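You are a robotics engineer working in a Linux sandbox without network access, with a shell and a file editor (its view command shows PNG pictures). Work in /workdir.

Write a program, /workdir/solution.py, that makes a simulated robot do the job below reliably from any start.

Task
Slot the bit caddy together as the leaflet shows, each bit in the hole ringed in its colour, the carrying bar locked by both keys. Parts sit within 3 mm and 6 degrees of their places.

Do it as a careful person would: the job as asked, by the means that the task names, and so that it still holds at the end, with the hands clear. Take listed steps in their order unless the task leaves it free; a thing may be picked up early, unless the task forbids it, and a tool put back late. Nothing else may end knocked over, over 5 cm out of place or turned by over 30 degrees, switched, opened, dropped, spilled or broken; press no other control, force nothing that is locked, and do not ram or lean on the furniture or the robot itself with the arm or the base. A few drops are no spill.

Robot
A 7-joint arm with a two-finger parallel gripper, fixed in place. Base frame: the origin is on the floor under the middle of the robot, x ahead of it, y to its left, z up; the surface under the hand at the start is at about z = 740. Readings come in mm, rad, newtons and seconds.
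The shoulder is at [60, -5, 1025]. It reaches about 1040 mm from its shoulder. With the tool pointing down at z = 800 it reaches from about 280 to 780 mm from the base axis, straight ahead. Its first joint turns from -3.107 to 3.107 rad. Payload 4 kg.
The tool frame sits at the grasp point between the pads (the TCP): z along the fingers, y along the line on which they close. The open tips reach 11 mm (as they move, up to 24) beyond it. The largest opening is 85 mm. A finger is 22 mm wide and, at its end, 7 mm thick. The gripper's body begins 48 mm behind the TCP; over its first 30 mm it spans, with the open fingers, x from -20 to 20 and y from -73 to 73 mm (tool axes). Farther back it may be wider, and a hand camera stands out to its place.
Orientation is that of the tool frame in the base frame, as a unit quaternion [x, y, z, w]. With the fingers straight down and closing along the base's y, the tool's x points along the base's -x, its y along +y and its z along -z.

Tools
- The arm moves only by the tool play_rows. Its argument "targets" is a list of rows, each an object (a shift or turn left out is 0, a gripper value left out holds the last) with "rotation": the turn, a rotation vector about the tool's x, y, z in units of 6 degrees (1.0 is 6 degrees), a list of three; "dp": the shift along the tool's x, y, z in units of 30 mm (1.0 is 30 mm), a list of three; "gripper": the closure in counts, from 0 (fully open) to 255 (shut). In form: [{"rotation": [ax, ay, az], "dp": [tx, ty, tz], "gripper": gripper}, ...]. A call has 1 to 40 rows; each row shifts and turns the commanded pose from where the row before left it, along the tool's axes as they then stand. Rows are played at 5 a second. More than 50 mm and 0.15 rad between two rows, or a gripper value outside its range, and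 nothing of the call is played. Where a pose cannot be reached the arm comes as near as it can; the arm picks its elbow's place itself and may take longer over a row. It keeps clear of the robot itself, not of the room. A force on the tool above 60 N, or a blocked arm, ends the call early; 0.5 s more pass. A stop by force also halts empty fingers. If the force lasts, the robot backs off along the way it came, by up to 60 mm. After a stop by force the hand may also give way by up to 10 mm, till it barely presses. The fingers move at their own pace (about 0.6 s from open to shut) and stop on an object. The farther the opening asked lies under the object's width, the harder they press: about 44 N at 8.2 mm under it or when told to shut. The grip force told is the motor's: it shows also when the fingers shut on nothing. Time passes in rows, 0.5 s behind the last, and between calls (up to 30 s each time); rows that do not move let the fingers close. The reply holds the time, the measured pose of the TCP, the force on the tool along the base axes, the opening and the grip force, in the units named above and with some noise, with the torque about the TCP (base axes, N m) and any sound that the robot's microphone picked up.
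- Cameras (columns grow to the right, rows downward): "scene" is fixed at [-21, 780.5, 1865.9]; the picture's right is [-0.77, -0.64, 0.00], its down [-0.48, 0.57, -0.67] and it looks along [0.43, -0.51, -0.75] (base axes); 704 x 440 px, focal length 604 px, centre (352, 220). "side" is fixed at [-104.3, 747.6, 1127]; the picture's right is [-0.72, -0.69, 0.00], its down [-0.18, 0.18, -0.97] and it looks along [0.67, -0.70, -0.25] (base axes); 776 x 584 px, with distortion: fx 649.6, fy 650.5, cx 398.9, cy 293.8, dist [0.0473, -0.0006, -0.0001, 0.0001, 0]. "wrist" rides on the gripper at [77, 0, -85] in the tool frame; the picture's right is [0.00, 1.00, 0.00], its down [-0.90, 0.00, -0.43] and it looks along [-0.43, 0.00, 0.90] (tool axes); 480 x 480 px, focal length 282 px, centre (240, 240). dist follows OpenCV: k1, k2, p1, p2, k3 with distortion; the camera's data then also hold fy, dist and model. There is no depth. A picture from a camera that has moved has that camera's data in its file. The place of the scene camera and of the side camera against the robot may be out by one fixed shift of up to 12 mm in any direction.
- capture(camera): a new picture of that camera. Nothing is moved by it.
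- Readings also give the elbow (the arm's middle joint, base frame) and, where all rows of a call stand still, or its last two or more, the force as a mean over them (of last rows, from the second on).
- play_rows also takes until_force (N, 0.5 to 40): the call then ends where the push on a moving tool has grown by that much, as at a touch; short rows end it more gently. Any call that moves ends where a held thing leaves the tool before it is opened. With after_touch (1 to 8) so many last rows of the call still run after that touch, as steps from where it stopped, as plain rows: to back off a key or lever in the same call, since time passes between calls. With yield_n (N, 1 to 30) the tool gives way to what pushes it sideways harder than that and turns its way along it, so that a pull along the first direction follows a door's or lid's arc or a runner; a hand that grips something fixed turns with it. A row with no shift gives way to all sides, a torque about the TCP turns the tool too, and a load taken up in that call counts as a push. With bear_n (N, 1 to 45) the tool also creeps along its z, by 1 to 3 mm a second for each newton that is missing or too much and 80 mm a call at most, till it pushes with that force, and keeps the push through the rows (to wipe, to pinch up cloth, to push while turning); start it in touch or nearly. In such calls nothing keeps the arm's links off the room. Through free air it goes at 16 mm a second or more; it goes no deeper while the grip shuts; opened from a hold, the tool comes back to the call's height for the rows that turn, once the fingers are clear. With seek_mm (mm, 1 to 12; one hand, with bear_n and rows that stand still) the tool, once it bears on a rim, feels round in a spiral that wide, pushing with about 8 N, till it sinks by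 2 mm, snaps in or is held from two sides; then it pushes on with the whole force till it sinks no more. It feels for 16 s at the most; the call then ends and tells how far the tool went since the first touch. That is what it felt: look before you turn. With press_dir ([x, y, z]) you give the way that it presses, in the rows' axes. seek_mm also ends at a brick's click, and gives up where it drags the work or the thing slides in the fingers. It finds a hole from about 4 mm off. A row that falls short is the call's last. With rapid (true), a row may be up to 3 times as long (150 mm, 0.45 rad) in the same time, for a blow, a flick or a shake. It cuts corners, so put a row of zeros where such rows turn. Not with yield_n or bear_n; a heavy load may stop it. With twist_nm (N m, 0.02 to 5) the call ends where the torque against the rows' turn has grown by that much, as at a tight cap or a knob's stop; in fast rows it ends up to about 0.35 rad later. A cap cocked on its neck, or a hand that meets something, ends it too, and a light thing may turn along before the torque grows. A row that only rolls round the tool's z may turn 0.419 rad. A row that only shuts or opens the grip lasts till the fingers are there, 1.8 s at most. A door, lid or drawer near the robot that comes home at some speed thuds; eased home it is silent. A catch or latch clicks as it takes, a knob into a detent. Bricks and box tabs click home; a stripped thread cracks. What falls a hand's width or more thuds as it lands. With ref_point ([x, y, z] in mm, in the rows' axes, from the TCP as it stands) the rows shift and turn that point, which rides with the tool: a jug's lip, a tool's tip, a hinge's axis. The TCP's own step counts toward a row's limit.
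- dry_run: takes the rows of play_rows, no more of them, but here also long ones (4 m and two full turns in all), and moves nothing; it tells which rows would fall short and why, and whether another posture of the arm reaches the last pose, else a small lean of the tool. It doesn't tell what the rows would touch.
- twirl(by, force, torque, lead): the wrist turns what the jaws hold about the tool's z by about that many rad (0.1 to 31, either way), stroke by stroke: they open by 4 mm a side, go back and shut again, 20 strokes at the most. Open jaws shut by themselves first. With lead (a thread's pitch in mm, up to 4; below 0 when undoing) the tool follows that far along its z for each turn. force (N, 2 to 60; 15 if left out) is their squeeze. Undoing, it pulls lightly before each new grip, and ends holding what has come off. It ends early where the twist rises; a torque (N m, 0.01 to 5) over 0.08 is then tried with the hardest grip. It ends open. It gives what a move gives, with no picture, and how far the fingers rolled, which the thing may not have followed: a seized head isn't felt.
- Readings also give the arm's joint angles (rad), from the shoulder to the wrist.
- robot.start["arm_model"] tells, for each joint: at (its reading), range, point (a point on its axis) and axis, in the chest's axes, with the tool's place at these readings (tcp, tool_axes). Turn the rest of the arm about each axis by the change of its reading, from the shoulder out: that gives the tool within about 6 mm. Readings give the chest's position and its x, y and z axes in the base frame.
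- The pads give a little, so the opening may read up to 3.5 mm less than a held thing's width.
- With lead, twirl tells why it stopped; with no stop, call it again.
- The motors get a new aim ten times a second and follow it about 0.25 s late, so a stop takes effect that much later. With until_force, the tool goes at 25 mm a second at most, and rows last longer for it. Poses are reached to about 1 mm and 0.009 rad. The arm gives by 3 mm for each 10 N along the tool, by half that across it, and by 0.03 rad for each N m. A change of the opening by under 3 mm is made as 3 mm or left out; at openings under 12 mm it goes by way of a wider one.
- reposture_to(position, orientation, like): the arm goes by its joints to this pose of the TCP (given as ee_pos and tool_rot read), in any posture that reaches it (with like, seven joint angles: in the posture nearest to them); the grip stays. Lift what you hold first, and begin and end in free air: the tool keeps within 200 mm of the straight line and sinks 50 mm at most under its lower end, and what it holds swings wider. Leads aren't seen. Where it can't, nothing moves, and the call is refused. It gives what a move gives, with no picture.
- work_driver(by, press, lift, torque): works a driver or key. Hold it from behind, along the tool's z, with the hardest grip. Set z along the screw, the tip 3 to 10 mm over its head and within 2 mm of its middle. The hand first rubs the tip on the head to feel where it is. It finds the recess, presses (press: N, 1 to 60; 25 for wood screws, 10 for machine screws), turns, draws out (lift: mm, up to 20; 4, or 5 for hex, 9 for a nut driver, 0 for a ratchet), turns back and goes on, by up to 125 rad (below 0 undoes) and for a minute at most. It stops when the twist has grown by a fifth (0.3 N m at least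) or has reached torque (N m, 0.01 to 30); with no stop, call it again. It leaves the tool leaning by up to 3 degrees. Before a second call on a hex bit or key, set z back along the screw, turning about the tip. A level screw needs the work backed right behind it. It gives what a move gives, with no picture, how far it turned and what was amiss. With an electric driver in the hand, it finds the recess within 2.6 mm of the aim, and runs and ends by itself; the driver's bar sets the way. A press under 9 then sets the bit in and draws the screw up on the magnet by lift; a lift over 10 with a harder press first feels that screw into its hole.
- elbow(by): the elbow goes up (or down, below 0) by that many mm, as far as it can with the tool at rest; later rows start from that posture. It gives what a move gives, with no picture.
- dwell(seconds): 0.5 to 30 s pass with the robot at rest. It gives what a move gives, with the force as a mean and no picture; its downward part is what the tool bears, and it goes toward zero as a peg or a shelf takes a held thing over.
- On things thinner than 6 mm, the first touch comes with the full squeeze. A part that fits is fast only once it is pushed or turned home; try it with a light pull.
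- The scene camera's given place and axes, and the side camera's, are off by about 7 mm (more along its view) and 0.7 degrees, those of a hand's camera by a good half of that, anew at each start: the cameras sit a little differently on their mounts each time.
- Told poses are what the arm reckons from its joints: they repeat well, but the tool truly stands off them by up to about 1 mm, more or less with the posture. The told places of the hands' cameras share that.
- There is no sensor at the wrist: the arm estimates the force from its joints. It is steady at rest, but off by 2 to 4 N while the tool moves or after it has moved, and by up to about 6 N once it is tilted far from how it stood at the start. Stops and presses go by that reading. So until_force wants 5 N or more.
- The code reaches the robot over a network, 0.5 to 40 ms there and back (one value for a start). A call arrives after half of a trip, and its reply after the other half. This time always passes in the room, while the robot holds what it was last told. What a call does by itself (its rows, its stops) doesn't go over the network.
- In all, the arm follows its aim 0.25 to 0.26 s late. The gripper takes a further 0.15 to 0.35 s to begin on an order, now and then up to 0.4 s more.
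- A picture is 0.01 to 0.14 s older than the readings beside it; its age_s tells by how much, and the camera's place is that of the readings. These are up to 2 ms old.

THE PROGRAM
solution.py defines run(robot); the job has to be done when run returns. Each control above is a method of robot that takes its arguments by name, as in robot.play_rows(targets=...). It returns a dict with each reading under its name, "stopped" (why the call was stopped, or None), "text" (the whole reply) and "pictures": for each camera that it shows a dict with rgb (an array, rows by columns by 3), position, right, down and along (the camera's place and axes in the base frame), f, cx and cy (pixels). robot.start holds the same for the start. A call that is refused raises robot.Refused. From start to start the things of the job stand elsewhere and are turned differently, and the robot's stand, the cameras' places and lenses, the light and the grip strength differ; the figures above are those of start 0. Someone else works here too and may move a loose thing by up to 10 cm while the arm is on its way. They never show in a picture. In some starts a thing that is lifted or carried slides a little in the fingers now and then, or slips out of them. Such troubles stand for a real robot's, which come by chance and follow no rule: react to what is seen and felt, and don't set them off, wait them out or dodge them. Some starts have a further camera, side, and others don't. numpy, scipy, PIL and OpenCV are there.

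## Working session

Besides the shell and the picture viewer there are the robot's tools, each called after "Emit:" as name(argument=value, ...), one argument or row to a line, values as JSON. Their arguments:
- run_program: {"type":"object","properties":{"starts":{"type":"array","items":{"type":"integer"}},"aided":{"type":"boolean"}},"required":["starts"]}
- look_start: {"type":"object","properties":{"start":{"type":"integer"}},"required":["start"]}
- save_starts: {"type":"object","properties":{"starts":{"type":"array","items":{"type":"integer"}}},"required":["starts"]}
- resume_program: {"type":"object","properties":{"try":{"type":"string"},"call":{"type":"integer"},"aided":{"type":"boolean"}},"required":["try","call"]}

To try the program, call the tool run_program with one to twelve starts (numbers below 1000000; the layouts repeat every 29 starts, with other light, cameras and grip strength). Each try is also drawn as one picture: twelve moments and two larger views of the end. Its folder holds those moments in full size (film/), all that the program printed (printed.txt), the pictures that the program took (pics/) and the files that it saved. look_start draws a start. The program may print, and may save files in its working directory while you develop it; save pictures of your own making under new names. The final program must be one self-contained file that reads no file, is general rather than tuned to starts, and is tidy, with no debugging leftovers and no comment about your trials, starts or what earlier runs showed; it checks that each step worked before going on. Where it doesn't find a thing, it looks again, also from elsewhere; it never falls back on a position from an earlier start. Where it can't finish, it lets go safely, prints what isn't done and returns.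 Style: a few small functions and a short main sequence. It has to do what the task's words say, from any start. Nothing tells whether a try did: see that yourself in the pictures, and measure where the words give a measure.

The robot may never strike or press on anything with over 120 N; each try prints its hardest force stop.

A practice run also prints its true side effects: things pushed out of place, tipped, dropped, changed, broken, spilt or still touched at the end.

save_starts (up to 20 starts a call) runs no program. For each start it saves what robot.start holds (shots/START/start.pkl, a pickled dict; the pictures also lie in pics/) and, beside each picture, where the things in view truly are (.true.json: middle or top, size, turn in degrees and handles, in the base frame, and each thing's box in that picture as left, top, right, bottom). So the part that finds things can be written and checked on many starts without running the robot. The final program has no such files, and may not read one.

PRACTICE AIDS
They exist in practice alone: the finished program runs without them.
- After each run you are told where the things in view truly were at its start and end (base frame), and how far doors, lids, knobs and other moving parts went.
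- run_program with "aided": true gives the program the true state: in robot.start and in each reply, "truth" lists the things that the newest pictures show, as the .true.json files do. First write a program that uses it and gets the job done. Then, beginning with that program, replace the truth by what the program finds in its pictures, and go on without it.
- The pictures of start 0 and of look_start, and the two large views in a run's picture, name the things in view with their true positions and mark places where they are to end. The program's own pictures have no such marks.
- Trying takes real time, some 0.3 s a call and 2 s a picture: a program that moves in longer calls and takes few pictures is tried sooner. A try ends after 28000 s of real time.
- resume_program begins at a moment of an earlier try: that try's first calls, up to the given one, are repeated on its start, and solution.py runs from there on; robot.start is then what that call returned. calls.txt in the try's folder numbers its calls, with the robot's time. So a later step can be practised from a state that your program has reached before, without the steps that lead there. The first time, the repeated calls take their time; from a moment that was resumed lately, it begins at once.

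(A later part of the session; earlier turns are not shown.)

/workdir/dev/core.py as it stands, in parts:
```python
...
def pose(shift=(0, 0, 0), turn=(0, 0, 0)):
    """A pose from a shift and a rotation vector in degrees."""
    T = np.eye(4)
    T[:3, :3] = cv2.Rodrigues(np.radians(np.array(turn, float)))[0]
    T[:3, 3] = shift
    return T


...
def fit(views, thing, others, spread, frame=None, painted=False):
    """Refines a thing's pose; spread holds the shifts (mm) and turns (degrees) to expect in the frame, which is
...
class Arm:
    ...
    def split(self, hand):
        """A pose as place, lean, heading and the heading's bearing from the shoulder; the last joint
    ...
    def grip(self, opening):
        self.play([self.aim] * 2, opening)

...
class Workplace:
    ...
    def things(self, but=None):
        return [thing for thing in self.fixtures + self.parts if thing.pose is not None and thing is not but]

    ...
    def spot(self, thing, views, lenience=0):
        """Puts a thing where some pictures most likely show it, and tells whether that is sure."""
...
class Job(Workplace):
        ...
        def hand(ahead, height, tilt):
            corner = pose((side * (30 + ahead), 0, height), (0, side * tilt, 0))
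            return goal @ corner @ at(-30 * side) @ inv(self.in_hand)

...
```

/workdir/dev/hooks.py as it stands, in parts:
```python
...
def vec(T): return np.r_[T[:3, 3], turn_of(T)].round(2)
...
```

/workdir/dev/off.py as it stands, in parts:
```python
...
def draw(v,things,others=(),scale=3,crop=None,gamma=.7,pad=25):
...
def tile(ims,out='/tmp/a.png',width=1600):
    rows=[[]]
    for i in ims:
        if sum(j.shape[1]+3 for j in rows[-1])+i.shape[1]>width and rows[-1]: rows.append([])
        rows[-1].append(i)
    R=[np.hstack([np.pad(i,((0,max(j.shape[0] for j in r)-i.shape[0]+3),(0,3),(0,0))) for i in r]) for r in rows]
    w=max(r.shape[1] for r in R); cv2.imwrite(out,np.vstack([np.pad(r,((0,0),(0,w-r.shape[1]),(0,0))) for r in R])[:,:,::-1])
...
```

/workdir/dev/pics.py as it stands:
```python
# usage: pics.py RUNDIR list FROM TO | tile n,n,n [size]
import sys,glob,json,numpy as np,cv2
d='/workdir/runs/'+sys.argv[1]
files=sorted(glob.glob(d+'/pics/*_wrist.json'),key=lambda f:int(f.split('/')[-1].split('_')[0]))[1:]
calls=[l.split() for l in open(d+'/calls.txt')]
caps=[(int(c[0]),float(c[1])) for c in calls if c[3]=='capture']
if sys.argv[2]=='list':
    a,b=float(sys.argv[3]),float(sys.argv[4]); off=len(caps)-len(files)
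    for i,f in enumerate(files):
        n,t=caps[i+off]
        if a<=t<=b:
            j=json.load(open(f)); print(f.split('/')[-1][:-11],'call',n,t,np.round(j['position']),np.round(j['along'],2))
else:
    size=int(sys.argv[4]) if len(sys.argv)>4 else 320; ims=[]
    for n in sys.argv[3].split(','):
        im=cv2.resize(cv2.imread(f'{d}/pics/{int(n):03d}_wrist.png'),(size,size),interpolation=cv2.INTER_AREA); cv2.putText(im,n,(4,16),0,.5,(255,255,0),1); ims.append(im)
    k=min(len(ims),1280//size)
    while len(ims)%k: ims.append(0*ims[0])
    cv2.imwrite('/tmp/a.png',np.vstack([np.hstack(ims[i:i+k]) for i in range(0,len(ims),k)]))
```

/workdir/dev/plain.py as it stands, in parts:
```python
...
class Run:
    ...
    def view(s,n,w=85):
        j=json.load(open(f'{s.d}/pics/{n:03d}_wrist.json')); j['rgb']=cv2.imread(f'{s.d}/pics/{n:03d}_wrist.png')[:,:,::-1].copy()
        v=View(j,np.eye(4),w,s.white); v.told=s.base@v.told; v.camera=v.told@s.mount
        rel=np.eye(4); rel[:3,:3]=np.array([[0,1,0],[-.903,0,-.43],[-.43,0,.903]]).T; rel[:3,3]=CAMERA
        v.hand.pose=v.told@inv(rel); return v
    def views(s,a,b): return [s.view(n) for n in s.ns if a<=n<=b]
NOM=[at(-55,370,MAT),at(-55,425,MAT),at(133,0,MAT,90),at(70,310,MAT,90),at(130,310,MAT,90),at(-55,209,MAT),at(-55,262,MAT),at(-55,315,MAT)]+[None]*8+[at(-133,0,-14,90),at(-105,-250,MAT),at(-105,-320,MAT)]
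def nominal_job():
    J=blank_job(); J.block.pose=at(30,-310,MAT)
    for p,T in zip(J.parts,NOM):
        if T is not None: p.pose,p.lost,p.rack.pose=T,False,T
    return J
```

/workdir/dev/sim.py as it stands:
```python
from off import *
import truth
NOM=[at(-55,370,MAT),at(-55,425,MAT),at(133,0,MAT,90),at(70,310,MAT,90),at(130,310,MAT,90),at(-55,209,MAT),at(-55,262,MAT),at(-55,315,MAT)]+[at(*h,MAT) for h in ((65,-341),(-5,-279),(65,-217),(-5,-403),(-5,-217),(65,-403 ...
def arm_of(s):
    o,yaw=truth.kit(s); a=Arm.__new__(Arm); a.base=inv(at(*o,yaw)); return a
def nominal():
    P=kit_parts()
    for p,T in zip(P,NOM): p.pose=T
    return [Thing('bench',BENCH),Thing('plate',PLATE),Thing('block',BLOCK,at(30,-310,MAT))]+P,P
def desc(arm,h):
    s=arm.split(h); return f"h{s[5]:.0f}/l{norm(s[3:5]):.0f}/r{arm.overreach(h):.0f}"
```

View /tmp/a.png

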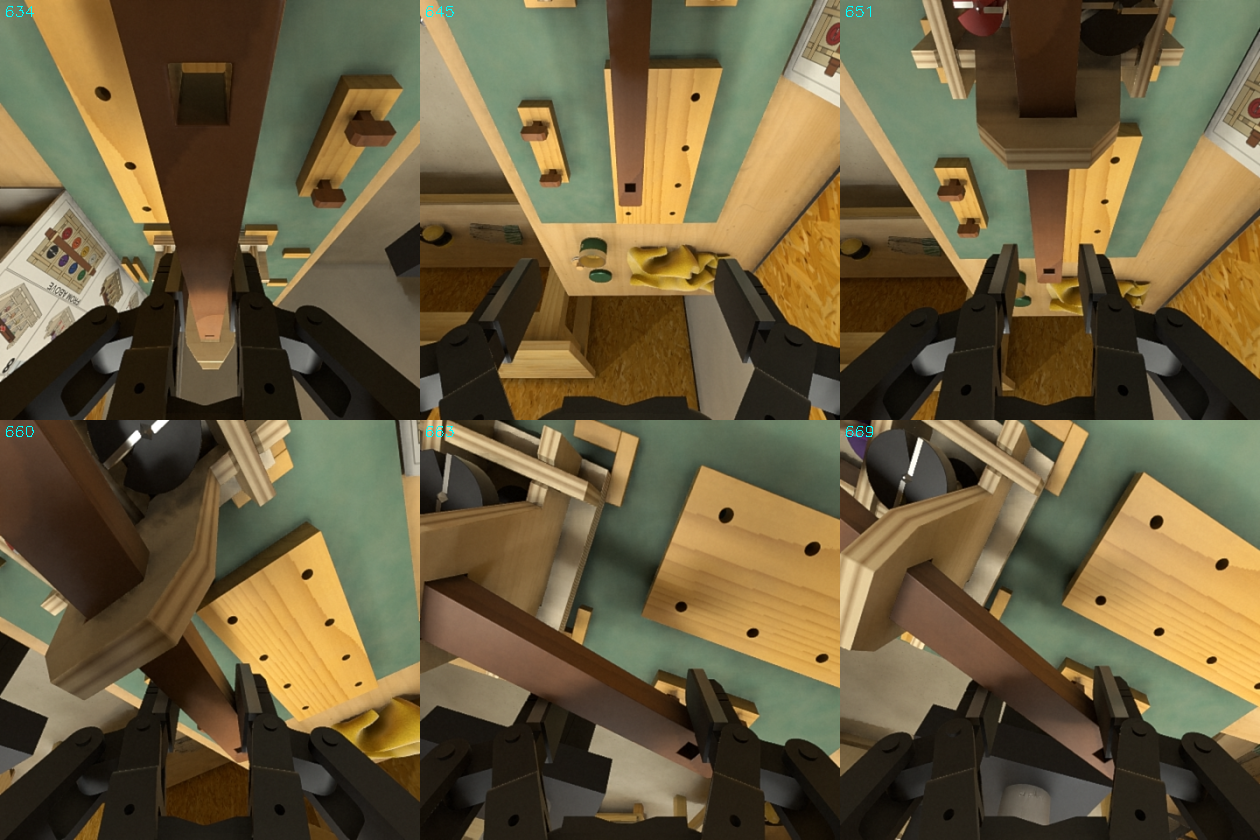

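```bash
cd /workdir/dev; echo "import core; core.log=lambda *a:print(*a); core.vec=vec" >> plain.py; cat > _v.py <<'E'
from plain import *
R=Run('023_start402',(601,-115,775.7)); J=nominal_job(); g=J.gables[0]
vs=R.views(325,331)
for k in (0,1):
    g=J.gables[k]; g.pose=NOM[k]
    print('nominal', fit(vs,g,J.things(g),(1.5,1.5,.4,0,0,.7)), vec(g.pose))
    g.pose=NOM[k]; J.spot(g,vs); g.pose=NOM[k]
g=J.gables[1]
ims=[draw(v,J.gables,J.things(),1.5) for v in vs[:2]]
W=R.views(334,360)
print('nominal', fit(W,g,J.things(g),(1.5,1.5,.4,0,0,.7)), vec(g.pose))
J.spot(g,W)
ims+=[draw(v,[g],J.things(),1.5) for v in W[1:3]]
tile(ims,width=1300)
E
time python _v.py
```

```text
calib 0.99 [-0.5   0.86  0.    0.    0.    0.05]
nominal 0.7876106194690266 [-54.14 370.13 -24.65   0.     0.    -0.04]
  spot gable 0.79 (array([-54.24, 369.97, -24.78]), array([0., 0., 1.]), np.float64(-0.03))
nominal 0.7415437987857763 [-54.27 425.33 -24.48   0.     0.     0.  ]
  spot gable 0.74 (array([-54.28, 425.3 , -24.49]), array([0., 0., 1.]), np.float64(0.0))
nominal 0.6556962025316456 [-53.99 425.46 -24.04   0.     0.    -0.18]
  spot gable 0.79 (array([152.17, 283.46, -36.21]), array([-0.08,  0.05,  1.  ]), np.float64(-90.07))
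real	1m25.999s
user	1m27.795s
sys	0m0.344s
```

View /tmp/a.png

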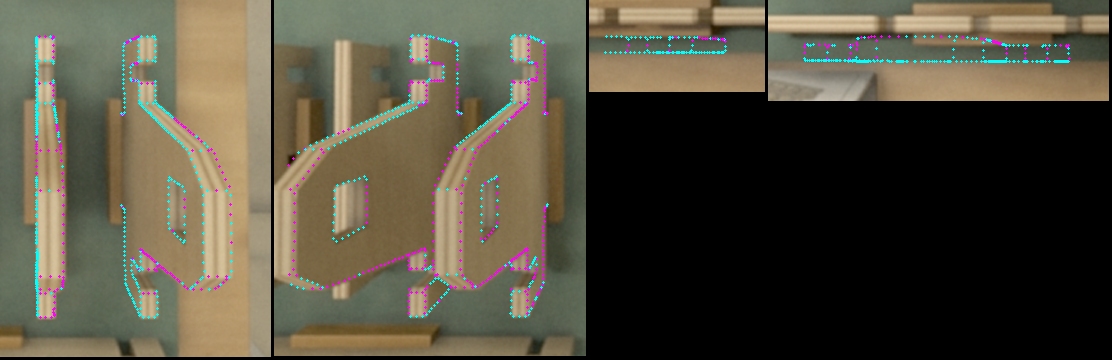

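```bash
cd /workdir; python dev/pics.py 023_start404 list 560 1000 | awk '{printf "%s %s %s%s%s| ", $1,$4,$5,$6,$7}' | fold -w 200
```

```text
293 573.7 [660.-128.| 331 649.0 [660.-128.| 336 660.5 [603.410.| 339 665.8 [604.410.984.]| 348 679.1 [602.409.984.]| 364 702.1 [602.411.984.]| 372 714.9 [497.349.| 374 717.0 [496.469.| 376 719.2 [597.
469.| 378 721.3 [597.350.| 381 748.1 [601.370.| 383 750.1 [541.410.| 385 752.1 [601.450.| 389 757.4 [601.409.| 393 763.8 [601.410.994.]| 396 774.1 [677.-128.| 406 789.8 [677.-128.| 410 796.5 [623.315.
| 412 798.5 [563.355.| 414 800.4 [623.396.| 418 805.6 [623.355.| 422 811.7 [622.356.995.]| 425 818.3 [677.97.| 435 834.2 [676.97.| 439 841.5 [694.-57.976.]| 441 843.5 [734.2.966.]| 443 845.9 [736.-45.
| 447 851.6 [734.-65.946.]| 451 857.8 [734.-72.934.]| 454 866.1 [602.-71.948.]| 461 876.5 [600.-64.948.]| 465 887.4 [757.300.973.]| 467 889.3 [732.242.971.]| 469 891.3 [692.305.973.]| 473 896.6 [730.3
15.944.]| 477 903.0 [730.330.935.]| 480 913.9 [545.-50.967.]| 487 923.5 [545.-34.969.]| 491 934.0 [711.340.965.]| 493 936.0 [671.280.956.]| 495 938.0 [631.340.966.]| 499 943.0 [670.344.936.]| 503 949.
2 [671.352.924.]| 506 954.1 [671.351.943.]| 517 972.0 [621.236.| 519 974.2 [621.355.| 521 976.4 [721.355.| 523 978.5 [722.235.| 
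```

```bash
cd /workdir; python dev/pics.py 023_start404 tile 499,503,506,519,521,523 400; awk '$2>940 && $2<975' runs/023_start404/calls.txt | awk '{printf "%s:%s%s ", $1,$2,substr($4,1,1)}'
```

```text
452:941.3p 453:943.0p 454:943.0c 455:946.4p 456:947.7p 457:949.2p 458:949.2c 459:952.1p 460:954.0p 461:954.1c 462:955.2p 463:959.0p 464:960.5p 465:961.6p 466:962.9p 467:964.4p 468:965.6p 469:967.7p 470:972.0p 471:972.0c 472:974.2p 473:974.2c 
```

View /tmp/a.png

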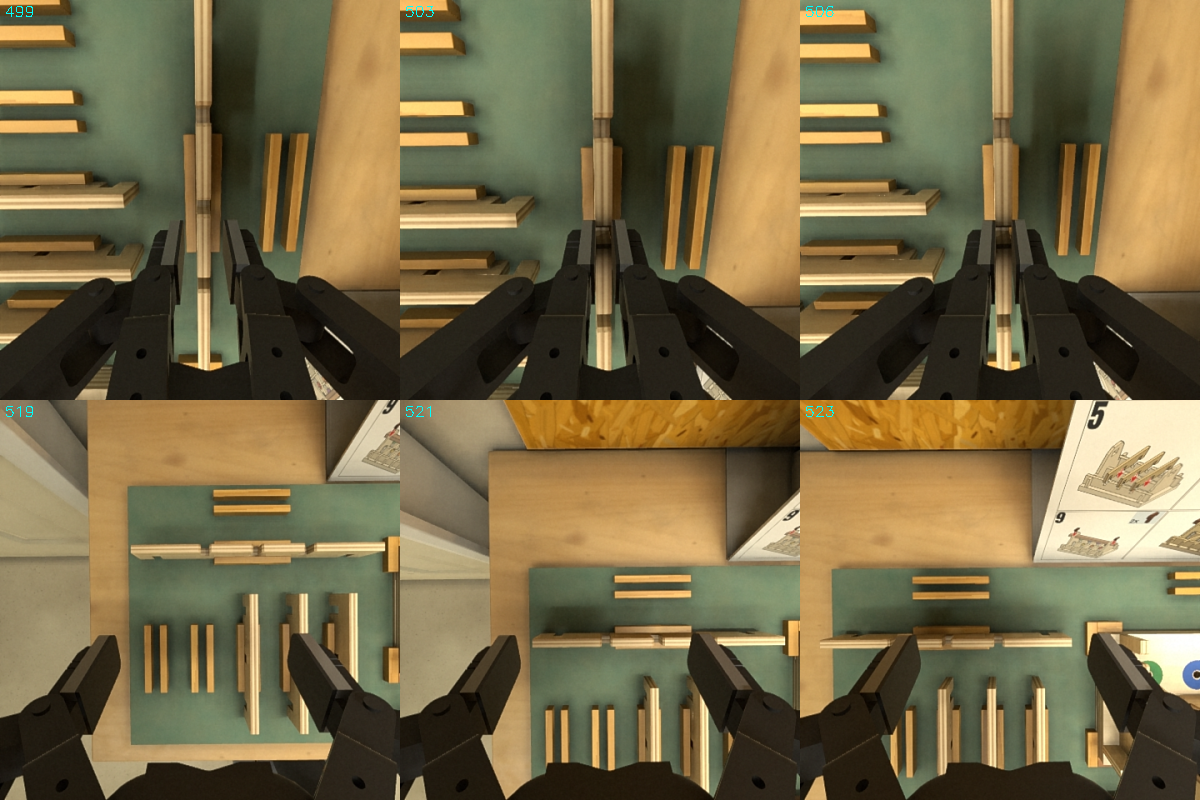

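```bash
cd /workdir; python dev/pics.py 023_start404 list 1000 1130 | awk '{printf "%s %s %s%s%s| ", $1,$4,$5,$6,$7}' | fold -w 200;  awk '$2>1000 && $2<1050' runs/023_start404/calls.txt | awk '{printf "%s:%s%s ", $1,$2,substr($4,1,1)}'; L=$(python dev/pics.py 023_start404 list 1015 1060 | awk '{print $1}' | tail -6 | paste -sd,); echo $L; python dev/pics.py 023_start404 tile $L 400
```

```text
525 1010.5 [706.370.952.]| 527 1012.6 [670.312.953.]| 529 1014.5 [630.372.954.]| 533 1020.0 [670.372.924.]| 538 1026.2 [670.373.911.]| 545 1039.0 [620.237.| 547 1041.2 [619.357.| 549 1043.8 [720.357.|
 551 1046.4 [720.236.| 556 1080.0 [598.235.| 558 1082.2 [599.356.| 560 1084.3 [700.356.| 562 1086.5 [700.236.| 566 1120.6 [600.236.| 568 1122.8 [599.355.| 570 1124.9 [700.356.| 572 1127.1 [700.236.| 478:1010.5p 479:1010.5c 480:1012.6p 481:1012.6c 482:1014.5p 483:1014.5c 484:1016.4p 485:1018.1p 486:1020.0p 487:1020.0c 488:1023.4p 489:1024.7p 490:1026.2p 491:1026.2c 492:1029.0p 493:1030.3p 494:1031.6p 495:1032.6p 496:1034.5p 497:1039.0p 498:1039.0c 499:1041.2p 500:1041.2c 501:1043.8p 502:1043.8c 503:1046.4p 504:1046.4c 533,538,545,547,549,551
```

View /tmp/a.png

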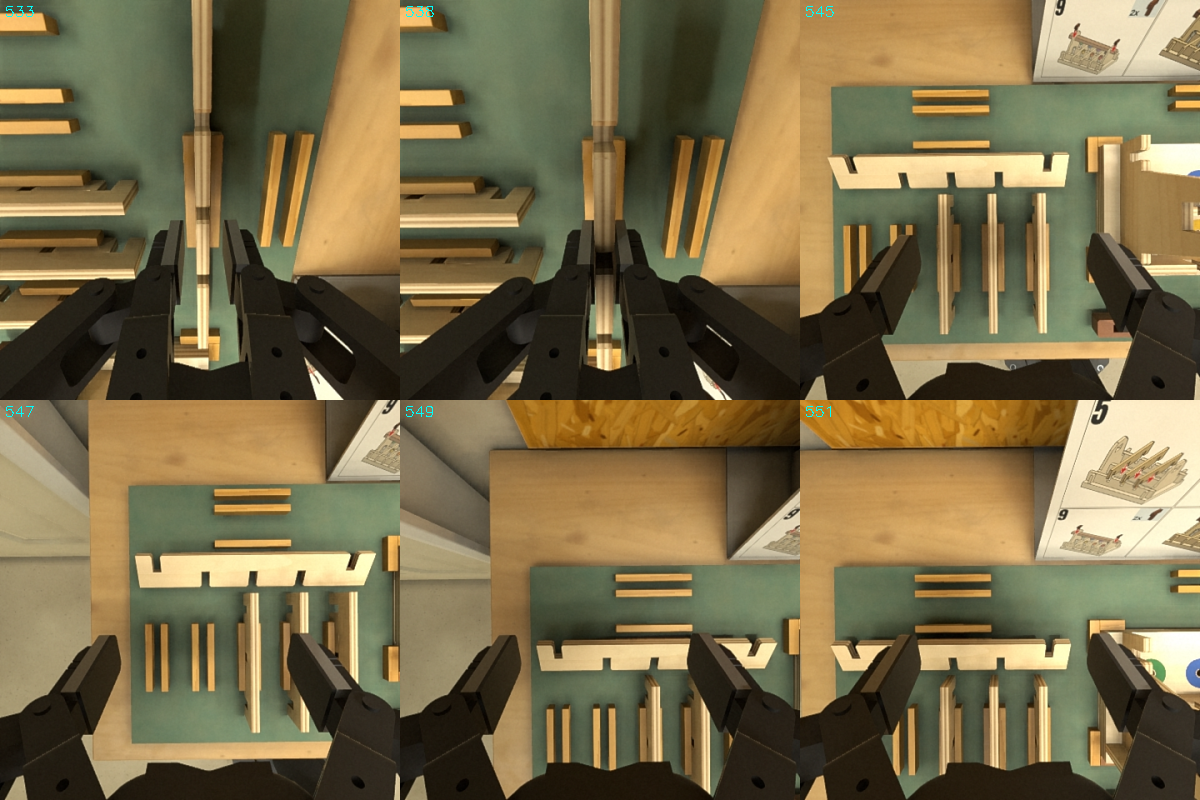

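```bash
cd /workdir
for s in 401 403 405 409 404; do echo $s; python dev/pics.py 023_start$s list 100 1150 | awk '{z=$0; sub(/.*\[ *-?[0-9]+\. +-?[0-9]+\. +/,"",z); split(z,a,"."); hi=(a[1]>=1045 && a[1]<=1048); if(hi&&!p) printf "%s(%ss, prev %s) ", $1,$4,q; p=hi; q=$1}'; echo; done
```

```text
401
138(269.7s, prev 127) 178(343.6s, prev 176) 205(388.7s, prev 200) 348(613.1s, prev 333) 
403
167(309.8s, prev 156) 231(431.9s, prev 225) 235(435.9s, prev 233) 295(531.4s, prev 277) 481(841.4s, prev 474) 
405
118(247.3s, prev 113) 176(377.3s, prev 174) 
409
077(132.9s, prev 068) 103(179.1s, prev 095) 268(552.9s, prev 257) 505(952.3s, prev 500) 
404
372(714.9s, prev 364) 517(972.0s, prev 506) 545(1039.0s, prev 538) 560(1084.3s, prev 558) 
```

```bash
cd /workdir; cat > dev/_t.py <<'E'
import cv2,sys,numpy as np
ims=[]
for a in sys.argv[2:]:
    s,ns=a.split(':')
    for n in ns.split(','):
        im=cv2.resize(cv2.imread(f'/workdir/runs/{sys.argv[1]}_start{s}/pics/{int(n):03d}_wrist.png'),(250,250),interpolation=cv2.INTER_AREA); cv2.putText(im,s+':'+n,(4,16),0,.5,(255,255,0),1); ims.append(im)
while len(ims)%6: ims.append(0*ims[0])
cv2.imwrite('/tmp/a.png',np.vstack([np.hstack(ims[i:i+6]) for i in range(0,len(ims),6)]))
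E
python dev/_t.py 023 401:127,138,200,205,333,348 403:156,167,277,295,474,481 405:113,118 409:068,077,257,268,500,505 404:293,331
```

```text
(no output)
```

View /tmp/a.png

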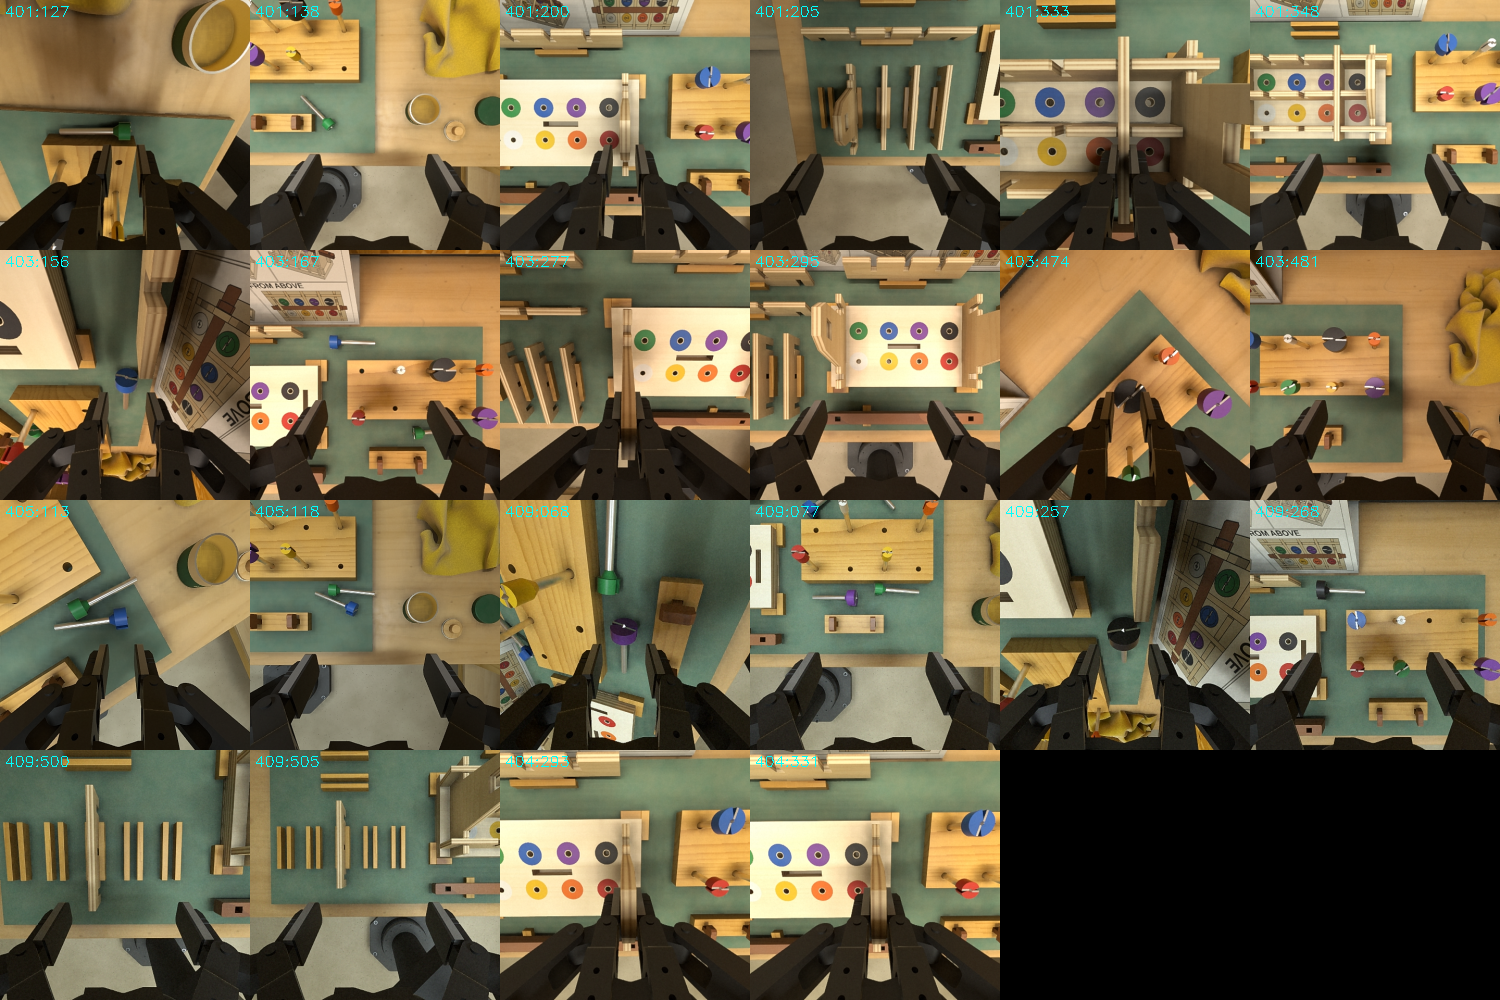

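```bash
cd /workdir; c(){ awk -v a=$2 -v b=$3 '$2>a && $2<b' runs/023_start$1/calls.txt | awk '{printf "%s:%s%s ", $1,$2,substr($4,1,1)}'; echo; }; c 401 375 392; c 405 235 250; c 409 940 955; c 403 285 312; c 409 535 556; c 401 250 271; grep -h -o -E "stopped in row [0-9]+: .{0,150}|stopped[^[]{0,150}" runs/02[012]_*/log.txt | sed -E 's/[0-9]+(\.[0-9]+)?/N/g' | sort | uniq -c | sort -rn | head
```

```text
164:375.6p 165:377.0p 166:378.7p 167:380.5p 168:381.9p 169:381.9c 170:383.2p 171:384.9p 172:388.7p 173:388.7c 174:390.7p 175:390.7c 
88:238.1p 89:239.4p 90:240.8p 91:240.8c 92:242.6p 93:244.5p 94:247.2p 95:247.3c 96:249.4p 97:249.4c 
453:940.7p 454:942.4p 455:945.6p 456:945.6c 457:948.0p 458:948.9p 459:949.7p 460:952.2p 461:952.3c 462:954.4p 463:954.4c 
125:286.4p 126:286.4c 127:288.9p 128:290.4p 129:292.4p 130:292.4c 131:295.8p 132:297.1p 133:298.6p 134:300.1p 135:301.5p 136:302.8p 137:303.8p 138:305.5p 139:309.8p 140:309.8c 
222:535.3p 223:535.4c 224:538.6p 225:540.1p 226:541.6p 227:543.0p 228:544.3p 229:545.9p 230:546.8p 231:548.5p 232:552.9p 233:552.9c 234:555.0p 235:555.1c 
102:251.3p 103:251.3c 104:254.5p 105:256.1p 106:257.6p 107:261.2p 108:262.6p 109:263.9p 110:264.9p 111:266.8p 112:269.6p 113:269.7c 
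    421 stopped in row N: the force on the too  
     96 stopped in row N: the force on the to  
      3 stopped in row N: the held thing left the tool; the commanded pose is now the measured one  
      2 stopped on its way
      1 stopped in row N: the arm was blocked (arm near the robot's body); the commanded pose is now the measured one  
```

```bash
cd /workdir; cat > solution.py <<'E'
def run(robot):
    print(robot.start['text'][:700])
E
```

```text
(no output)
```

Emit:
resume_program(
  try="023_start403",
  call=134,
)

```text
start 403: the program ran to its end; ended at 300 s after 0 calls; force stops 0; side effects: none; picture: runs/024_start403/film.png
truly, at the start (base frame, mm): gable end middle [545.0, 410.0, 826.0], turned 0.0 degrees; long side rail middle [670.0, 295.0, 772.0], turned -90.0 degrees; gable end middle [545.0, 355.0, 826.0], turned 0.0 degrees; long side rail middle [730.0, 295.0, 772.0], turned -90.0 degrees; tenoned rail middle [733.0, -15.0, 782.0], turned -90.0 degrees; cross divider middle [545.0, 300.0, 772.0], turned 0.0 degrees; cross divider middle [545.0, 247.0, 772.0], turned 0.0 degrees; cross divider middle [545.0, 194.0, 772.0], turned 0.0 degrees; white boring bit middle [665.0, -294.0, 795.0], turned -90.0 degrees; yellow boring bit middle [595.0, -356.0, 795.0], turned -90.0 degrees; orange boring bit middle [665.0, -418.0, 795.0], turned -90.0 degrees; red boring bit middle [595.0, -232.0, 795.0], turned -90.0 degrees; green boring bit middle [546.0, -375.0, 760.0], turned -176.0 degrees; blue boring bit middle [722.0, -212.0, 761.0], turned 54.0 degrees; purple boring bit middle [553.0, -280.0, 762.0], turned -156.0 degrees; black boring bit middle [665.0, -356.0, 795.0], turned -90.0 degrees
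truly, at the end (base frame, mm): gable end middle [545.0, 410.0, 826.0], turned 0.0 degrees; long side rail middle [670.0, 295.0, 772.0], turned -90.0 degrees; gable end middle [545.0, 355.0, 826.0], turned 0.0 degrees; long side rail middle [730.0, 295.0, 772.0], turned -90.0 degrees; tenoned rail middle [733.0, -15.0, 782.0], turned -90.0 degrees; cross divider middle [545.0, 300.0, 772.0], turned 0.0 degrees; cross divider middle [545.0, 247.0, 772.0], turned 0.0 degrees; cross divider middle [545.0, 194.0, 772.0], turned 0.0 degrees; white boring bit middle [665.0, -294.0, 795.0], turned -90.0 degrees; yellow boring bit middle [595.0, -356.0, 795.0], turned -90.0 degrees; orange boring bit middle [665.0, -418.0, 795.0], turned -90.0 degrees; red boring bit middle [595.0, -232.0, 795.0], turned -90.0 degrees; green boring bit middle [546.0, -375.0, 760.0], turned -176.0 degrees; blue boring bit middle [721.0, -214.0, 761.0], turned 178.0 degrees; purple boring bit middle [595.0, -418.0, 795.0], turned 87.0 degrees; black boring bit middle [665.0, -356.0, 795.0], turned -90.0 degrees
time: 300.1
ee_pos: [721.3, -172.2, 917.2]
tool_rot: [0.696, 0.691, -0.141, 0.14]
wrist_force: [-1.6, -1.1, -0.3]
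moment: [0.04, -0.27, 0.13]
width: 0.0
grasp_force: 29.0
joint angles: [-0.117, 1.004, -0.122, 0.73, 0.51, 1.414, 1.536]
elbow: [410.9, -47.1, 1251.1]
joints allow a turn about the tool's z of: [4.887, -1.571]
chest position: [0.2, -0.1, 1024.7]
chest axes: [[1.0, 0.0, 0.0], [0.0, 1.0, 0.0], [0.0, 0.0, 1.0]]
stopped in row 5: the held thing left the tool; the commanded pose is now the measured one
```

Emit:
resume_program(
  try="023_start409",
  call=457,
)

```text
start 409: the program ran to its end; ended at 948 s after 0 calls; force stops 0; side effects: none; picture: runs/025_start409/film.png
truly, at the start (base frame, mm): gable end middle [95.0, 605.0, 826.0], turned 45.0 degrees; long side rail middle [265.0, 612.0, 772.0], turned -45.0 degrees; gable end middle [134.0, 566.0, 826.0], turned 45.0 degrees; long side rail middle [308.0, 654.0, 772.0], turned -45.0 degrees; tenoned rail middle [529.0, 437.0, 782.0], turned -45.0 degrees; cross divider middle [173.0, 527.0, 772.0], turned 45.0 degrees; cross divider middle [211.0, 489.0, 772.0], turned 45.0 degrees; cross divider middle [248.0, 452.0, 772.0], turned 45.0 degrees; white boring bit middle [678.0, 192.0, 795.0], turned -45.0 degrees; yellow boring bit middle [672.0, 98.0, 795.0], turned -45.0 degrees; orange boring bit middle [766.0, 104.0, 795.0], turned -45.0 degrees; red boring bit middle [585.0, 186.0, 795.0], turned -45.0 degrees; green boring bit middle [665.0, 55.0, 760.0], turned -137.0 degrees; blue boring bit middle [692.0, 277.0, 760.0], turned -88.0 degrees; purple boring bit middle [570.0, 131.0, 762.0], turned 41.0 degrees; black boring bit middle [776.0, 214.0, 757.0], turned -2.0 degrees
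truly, at the end (base frame, mm): gable end middle [356.0, 422.0, 830.0], turned 45.0 degrees; long side rail middle [475.0, 383.0, 796.0], turned 135.0 degrees; gable end middle [514.0, 264.0, 830.0], turned 45.0 degrees; long side rail middle [396.0, 304.0, 796.0], turned 135.0 degrees; tenoned rail middle [435.0, 343.0, 786.0], turned -45.0 degrees; cross divider middle [173.0, 527.0, 772.0], turned 45.0 degrees; cross divider middle [475.0, 304.0, 796.0], turned 45.0 degrees; cross divider middle [435.0, 343.0, 796.0], turned 45.0 degrees; white boring bit middle [678.0, 192.0, 795.0], turned -45.0 degrees; yellow boring bit middle [672.0, 98.0, 795.0], turned -45.0 degrees; orange boring bit middle [766.0, 104.0, 795.0], turned -45.0 degrees; red boring bit middle [585.0, 186.0, 795.0], turned -45.0 degrees; green boring bit middle [630.0, 142.0, 795.0], turned 170.0 degrees; blue boring bit middle [634.0, 236.0, 795.0], turned 55.0 degrees; purple boring bit middle [717.0, 54.0, 795.0], turned 122.0 degrees; black boring bit middle [722.0, 148.0, 795.0], turned -35.0 degrees
time: 948.0
ee_pos: [94.0, 447.7, 864.8]
tool_rot: [0.909, 0.377, 0.163, -0.067]
wrist_force: [1.4, 0.4, -1.5]
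moment: [-0.11, 0.1, 0.2]
width: 84.8
grasp_force: 0.1
joint angles: [1.689, 0.449, 0.014, 2.035, 0.581, 0.503, -1.386]
elbow: [43.9, 182.1, 1404.0]
joints allow a turn about the tool's z of: [0.0, -5.061]
chest position: [0.1, 0.0, 1024.9]
chest axes: [[1.0, 0.0, 0.0], [0.0, 1.0, 0.0], [0.0, 0.0, 1.0]]
stops so far: 1
stopped in row 7: the arm was blocked (arm near the robot's body); the commanded pose is now the measured one
```

```bash
cd /workdir; python dev/pics.py 023_start404 list 490 662; awk '$2>505 && $2<662' runs/023_start404/calls.txt | awk '{printf "%s:%.1f%s ", $1,$2-p,substr($4,1,1); p=$2}'; cd dev; cat > _v.py <<'E'
from plain import *
R=Run('023_start404',(600,-15,775.7)); J=nominal_job(); g=J.gables[0]
ns=[n for n in R.ns if 255<n<=331]; ims=[]
for n in ns[-4:]:
    v=R.view(n,9); ims.append(cv2.resize(v.rgb[130:380,190:290],None,fx=3,fy=3,interpolation=cv2.INTER_CUBIC)); print(n,vec(v.hand.pose)[:3],v.hand.pose[:3,2].round(3))
tile(ims)
E
python _v.py
```

```text
248 call 215 493.5 [ 590.  369. 1049.] [-0.27  0.   -0.96]
250 call 217 495.5 [ 531.  410. 1039.] [-0.27  0.   -0.96]
252 call 219 497.4 [ 589.  450. 1049.] [-0.26  0.   -0.96]
257 call 223 502.4 [ 595.  410. 1019.] [-0.27 -0.   -0.96]
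261 call 227 508.8 [ 603.  411. 1008.] [-0.27 -0.   -0.96]
264 call 230 518.9 [ 657. -126. 1020.] [-0.27 -0.   -0.96]
271 call 236 530.2 [ 656. -127.  997.] [-0.26  0.   -0.96]
293 call 257 573.7 [ 660. -128.  995.] [-0.27  0.   -0.96]
331 call 293 649.0 [ 660. -128.  994.] [-0.26 -0.   -0.97]
336 call 297 660.5 [ 603.  410. 1009.] [-0.26 -0.   -0.96]
224:506.0p 225:1.3p 226:1.5p 227:0.0c 228:8.2p 229:1.9p 230:0.0c 231:1.6p 232:1.9p 233:2.3p 234:4.1p 235:1.4p 236:0.0c 237:1.5p 238:1.8p 239:2.3p 240:4.3p 241:1.3p 242:0.9p 243:1.7p 244:2.4p 245:4.2p 246:1.7p 247:1.1p 248:1.7p 249:2.3p 250:4.4p 251:1.3p 252:1.1p 253:1.7p 254:2.3p 255:4.1p 256:1.3p 257:0.1c 258:1.5p 259:1.7p 260:2.3p 261:4.3p 262:1.4p 263:1.1p 264:1.7p 265:2.3p 266:4.1p 267:1.4p 268:1.1p 269:1.7p 270:2.3p 271:4.3p 272:1.3p 273:1.2p 274:1.7p 275:2.3p 276:4.1p 277:1.3p 278:1.2p 279:1.7p 280:2.3p 281:4.3p 282:1.3p 283:1.2p 284:1.7p 285:2.3p 286:4.1p 287:1.3p 288:1.2p 289:1.7p 290:2.3p 291:4.3p 292:1.3p 293:0.0c 294:2.4p 295:7.2p 296:1.9p 297:0.0c calib 1.0 [ 1.12 -0.01  0.    0.    0.    0.17]
264 [  -5.33 -111.36  147.91] [ 0.171 -0.002 -0.985]
271 [  -6.21 -112.13  124.94] [ 0.175  0.001 -0.984]
293 [  -2.94 -113.    122.32] [ 0.174  0.003 -0.985]
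331 [  -1.7  -112.59  121.44] [ 0.184  0.    -0.983]
```

View /tmp/a.png

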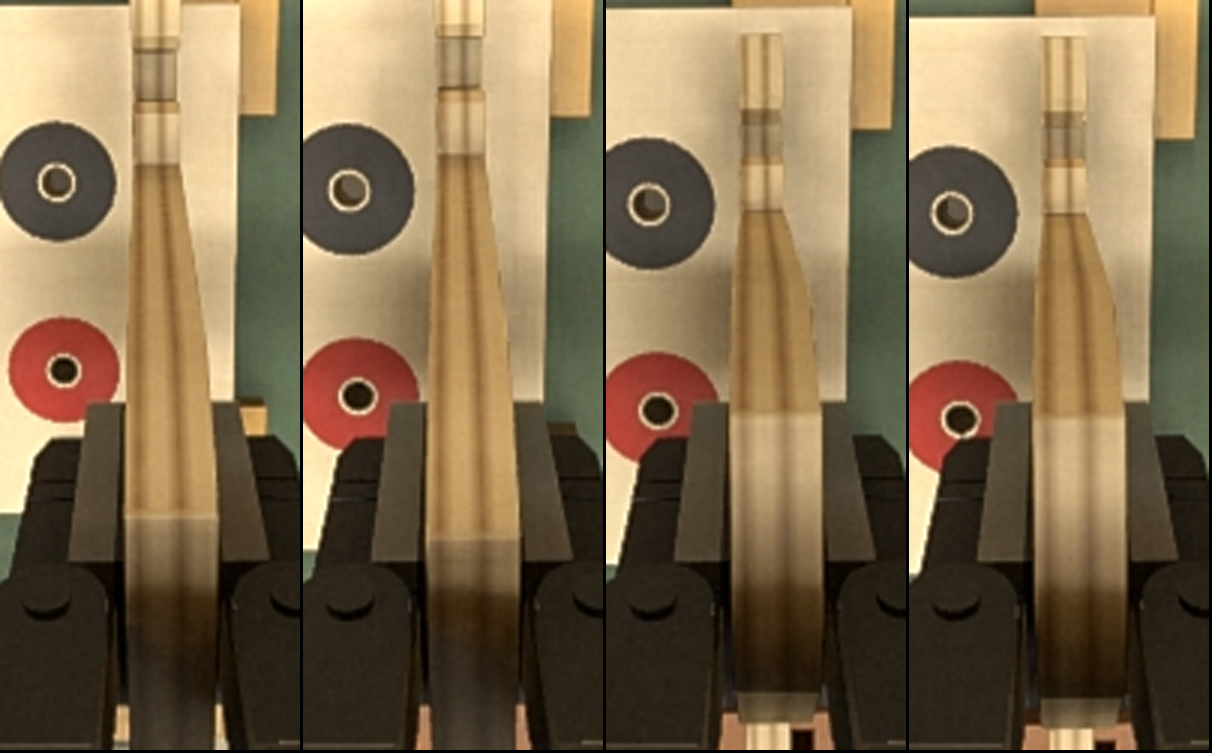

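```bash
cd /workdir; cat dev/t5.py; cat dev/t3.py; cat dev/test_drop.py; cat dev/sm.sh
```

```text
# forced drops of wooden parts in transit; no bits
NOM=[at(-55,370,MAT),at(-55,425,MAT),at(133,0,MAT,90),at(70,310,MAT,90),at(130,310,MAT,90),at(-55,209,MAT),at(-55,262,MAT),at(-55,315,MAT)]+[None]*8+[at(-133,0,-14,90),at(-105,-250,MAT),at(-105,-320,MAT)]
def take_stock(self):
    STATE['tag'] = 'survey'; self.block.pose = at(30, -310, MAT)
    self.survey([(0, -310, 300)])
    for p, T in zip(self.parts, NOM):
        if T is not None: p.pose, p.lost, p.rack.pose = T, False, T
        else:
            c = STATE['truth'].get(p.name + ' boring bit')
            if c:
                c = apply(self.arm.base, c[-1])
                if c[2] > 15: p.pose, p.lost = at(c[0], c[1], c[2] - 43.5), False
    rng = STATE['rng'] = np.random.default_rng(int(self.arm.robot.start['pictures']['wrist']['rgb'].sum()))
    STATE['kind'] = kind = rng.choice(3, p=(.25, .5, .25))
    W = self.woods
    STATE['todo'] = [W[:3], W[:8], W[:2] + W[8:]][kind]
    STATE['drop'] = [[W[rng.integers(2)], W[2]], [W[3 + rng.integers(2)], *rng.permutation(W[5:8])[:2]], W[8:]][kind]
Job.take_stock = take_stock
Job.stand_up_bits = lambda self: None
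def assemble_(self, part):
    if part not in STATE['todo'] or self.arm.reply['time'] > 1000: return
    try: ok = self.persist(part, lambda part: part.home, 6)
    except Trouble as t: ok = False; log('GIVEUP', t)
    if not ok and part.name in ('gable', 'bar'): STATE['todo'] = []
    log('RESULT', part.name, ok)
Job.assemble = assemble
_travel = Workplace.travel
def travel(self, goal, opening=None):
    if self.held in STATE.get('drop', []):
        STATE['drop'].remove(self.held); arm = self.arm; way = []
        for g in (*self.clear_route(goal, arm.width), goal): way += arm.between(way[-1] if way else arm.aim, g, 30) + [g]
        i = int(STATE['rng'].integers(3, len(way))); way = way[:i + 2]; chain = [arm.aim] + way
        rows = [{'dp': list(T[:3, 3] / 30), 'rotation': list(turn_of(T) / 6)} for T in (inv(a) @ b for a, b in zip(chain, chain[1:]))]
        rows[max(i - 2, 0)]['gripper'] = int((85.3 - arm.width - 8) * 3)
        for k in range(0, len(rows), 40): arm.read(arm.robot.play_rows(targets=rows[k:k + 40]))
        arm.aim = way[-1]; log('DROP', self.held.name, i, fmt(arm.pose)); arm.grip(0)
        raise Trouble('dropped')
    return _travel(self, goal, opening)
Workplace.travel = travel
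_run = run
def run(robot):
    STATE['tag'] = 'cal'
    try: _run(robot)
    except Exception: log(traceback.format_exc()); print('crash', traceback.format_exc()[-300:])

_stock = Job.take_stock
NOM=[at(-55,370,MAT),at(-55,425,MAT),at(133,0,MAT,90),at(70,310,MAT,90),at(130,310,MAT,90),at(-55,209,MAT),at(-55,262,MAT),at(-55,315,MAT)]+[None]*8+[at(-133,0,-14,90),at(-105,-250,MAT),at(-105,-320,MAT)]
def take_stock(self):
    STATE['tag'] = 'survey'; _stock(self); bad = []
    for p in self.parts:
        if p in self.bits:
            c = STATE['truth'].get(p.name + ' boring bit')
            e = 99 if p.lost else norm(apply(p.pose, 43.5 * UP) - apply(self.arm.base, c[-1])) if c else -1
        else: e = 99 if p.lost else min(norm((p.pose - T)[:3, 3]) for q, T in zip(self.parts, NOM) if q.name == p.name)
        if e > 4: bad.append(f'{p.name} {e:.0f}')
    log('STOCK', bad)
    if bad: print('STOCK', bad)
    if any(b.split()[0] not in BITS for b in bad):
        for p, T in zip(self.parts, NOM):
            if T is not None: p.pose, p.lost, p.rack.pose = T, False, T
Job.take_stock = take_stock
_run = run
def run(robot):
    STATE['tag'] = 'cal'
    try: _run(robot)
    except Exception: log(traceback.format_exc()); print('crash', traceback.format_exc()[-300:])
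from test_stock import *
import sim
from sim import arm_of, desc
def rebuild(s,n,run='019'):
    V=[get(s,k,run)[0] for k in range(n,n+4)]
    j=blank_job(); W=V[0].d['things']; j.arm=arm_of(s); j.arm.base=V[0].d['base']; j.block.pose=at(30,-310,MAT)
    racks=[p for nm,p in W if nm=='rack']; used=[]
    for p,r in zip(j.woods,racks): p.rack.pose=r
    rest=[(nm,p) for nm,p in W if nm not in('rack','bench','plate','block')]
    for p in j.parts:
        if rest and rest[0][0]==p.name: p.pose=rest.pop(0)[1]; p.lost=False
    return j,V
if __name__=='__main__':
  for a in sys.argv[1:]:
    s,n=map(int,a.split(':')); j,V=rebuild(s,n)
    tag=glob.glob(f'/workdir/runs/019_start{s}/v{n:03d}*')[0].split('_')[-1][:-4]
    p=max([q for q in j.woods if q.name.startswith(tag)],key=lambda q:q.pose[2,3]-200*q.stands*(min([norm((q.pose-T)[:3,3]) for T in [q.rack.pose]+[z.pose for z in q.seats]])<3)); t=time.time()
    L.clear(); j.spot(p,V); out=[L[-1][7:].replace('array','').replace('np.float64','')]
    for _ in range(3):
        if p.stands or p.lost: break
        g=fallen_grips(p); S=rack_seats(j.arm,j.things(p),p,g)
        try: pl=j.plan(p,g,S)
        except Trouble: out.append('NONE'+str([round(s.cost) if s.cost<99 else 'inf' for s in S])); break
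        out.append(f"{pl.cost:.0f}w{pl.grip.width:.0f}x{pl.grip.hand[0,3]:.0f}:{desc(j.arm,p.pose@at(yaw=pl.spin)@pl.grip.hand)}>{desc(j.arm,pl.seat.pose@pl.grip.hand)}"); p.pose=pl.seat.pose
        if not pl.seat.depth: break
    print(a,' '.join(out),f'{time.time()-t:.0f}s',flush=True)
#!/bin/bash
# sm.sh RUNDIR : one line per part with anything unusual (all if 2nd arg)
python - "$@" <<'P'
import sys,re
for d in sys.argv[1:]:
    L=open(f'/workdir/runs/{d}/log.txt').read().split('=====')
    out=[]
    st=[l for l in L[0].split('\n') if l.startswith('STOCK')]
    for sec in L[1:]:
        lines=sec.split('\n'); name=lines[0].strip()[:6]; s=''
        for l in lines[1:]:
            t=l.split()
            if not t: continue
            if t[0]=='pecks' and (int(t[1])>2): s+=f' p{t[1]}'
            if t[0]=='left' and abs(float(t[1]))>1.6: s+=f' L{t[1]}'
            if t[0]=='sits':
                v=[float(x) for x in re.findall(r'-?\d+\.?\d*',l)]
                if v[0]<.8 or max(map(abs,v[1:4]))>1.6: s+=f' s{v[0]}({v[1]:.0f},{v[2]:.0f},{v[3]:.0f})'
            if t[0]=='TROUBLE': s+=' !'+' '.join(t[1:])[:34]
            if t[0]=='spot': s+=f' spot{t[2]}'
            if t[0]=='plan' and ('bar' in name or t[3]=='14'): s+=f' w{t[3]}' if f' w{t[3]}' not in s else ''
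        if s: out.append(name+':'+s)
    t=re.findall(r'\n (\d+)\.\d n',L[-1])
    print(d,*st,len(L)-1,'moves',t[-1:] ,'|',' | '.join(out))
P
```

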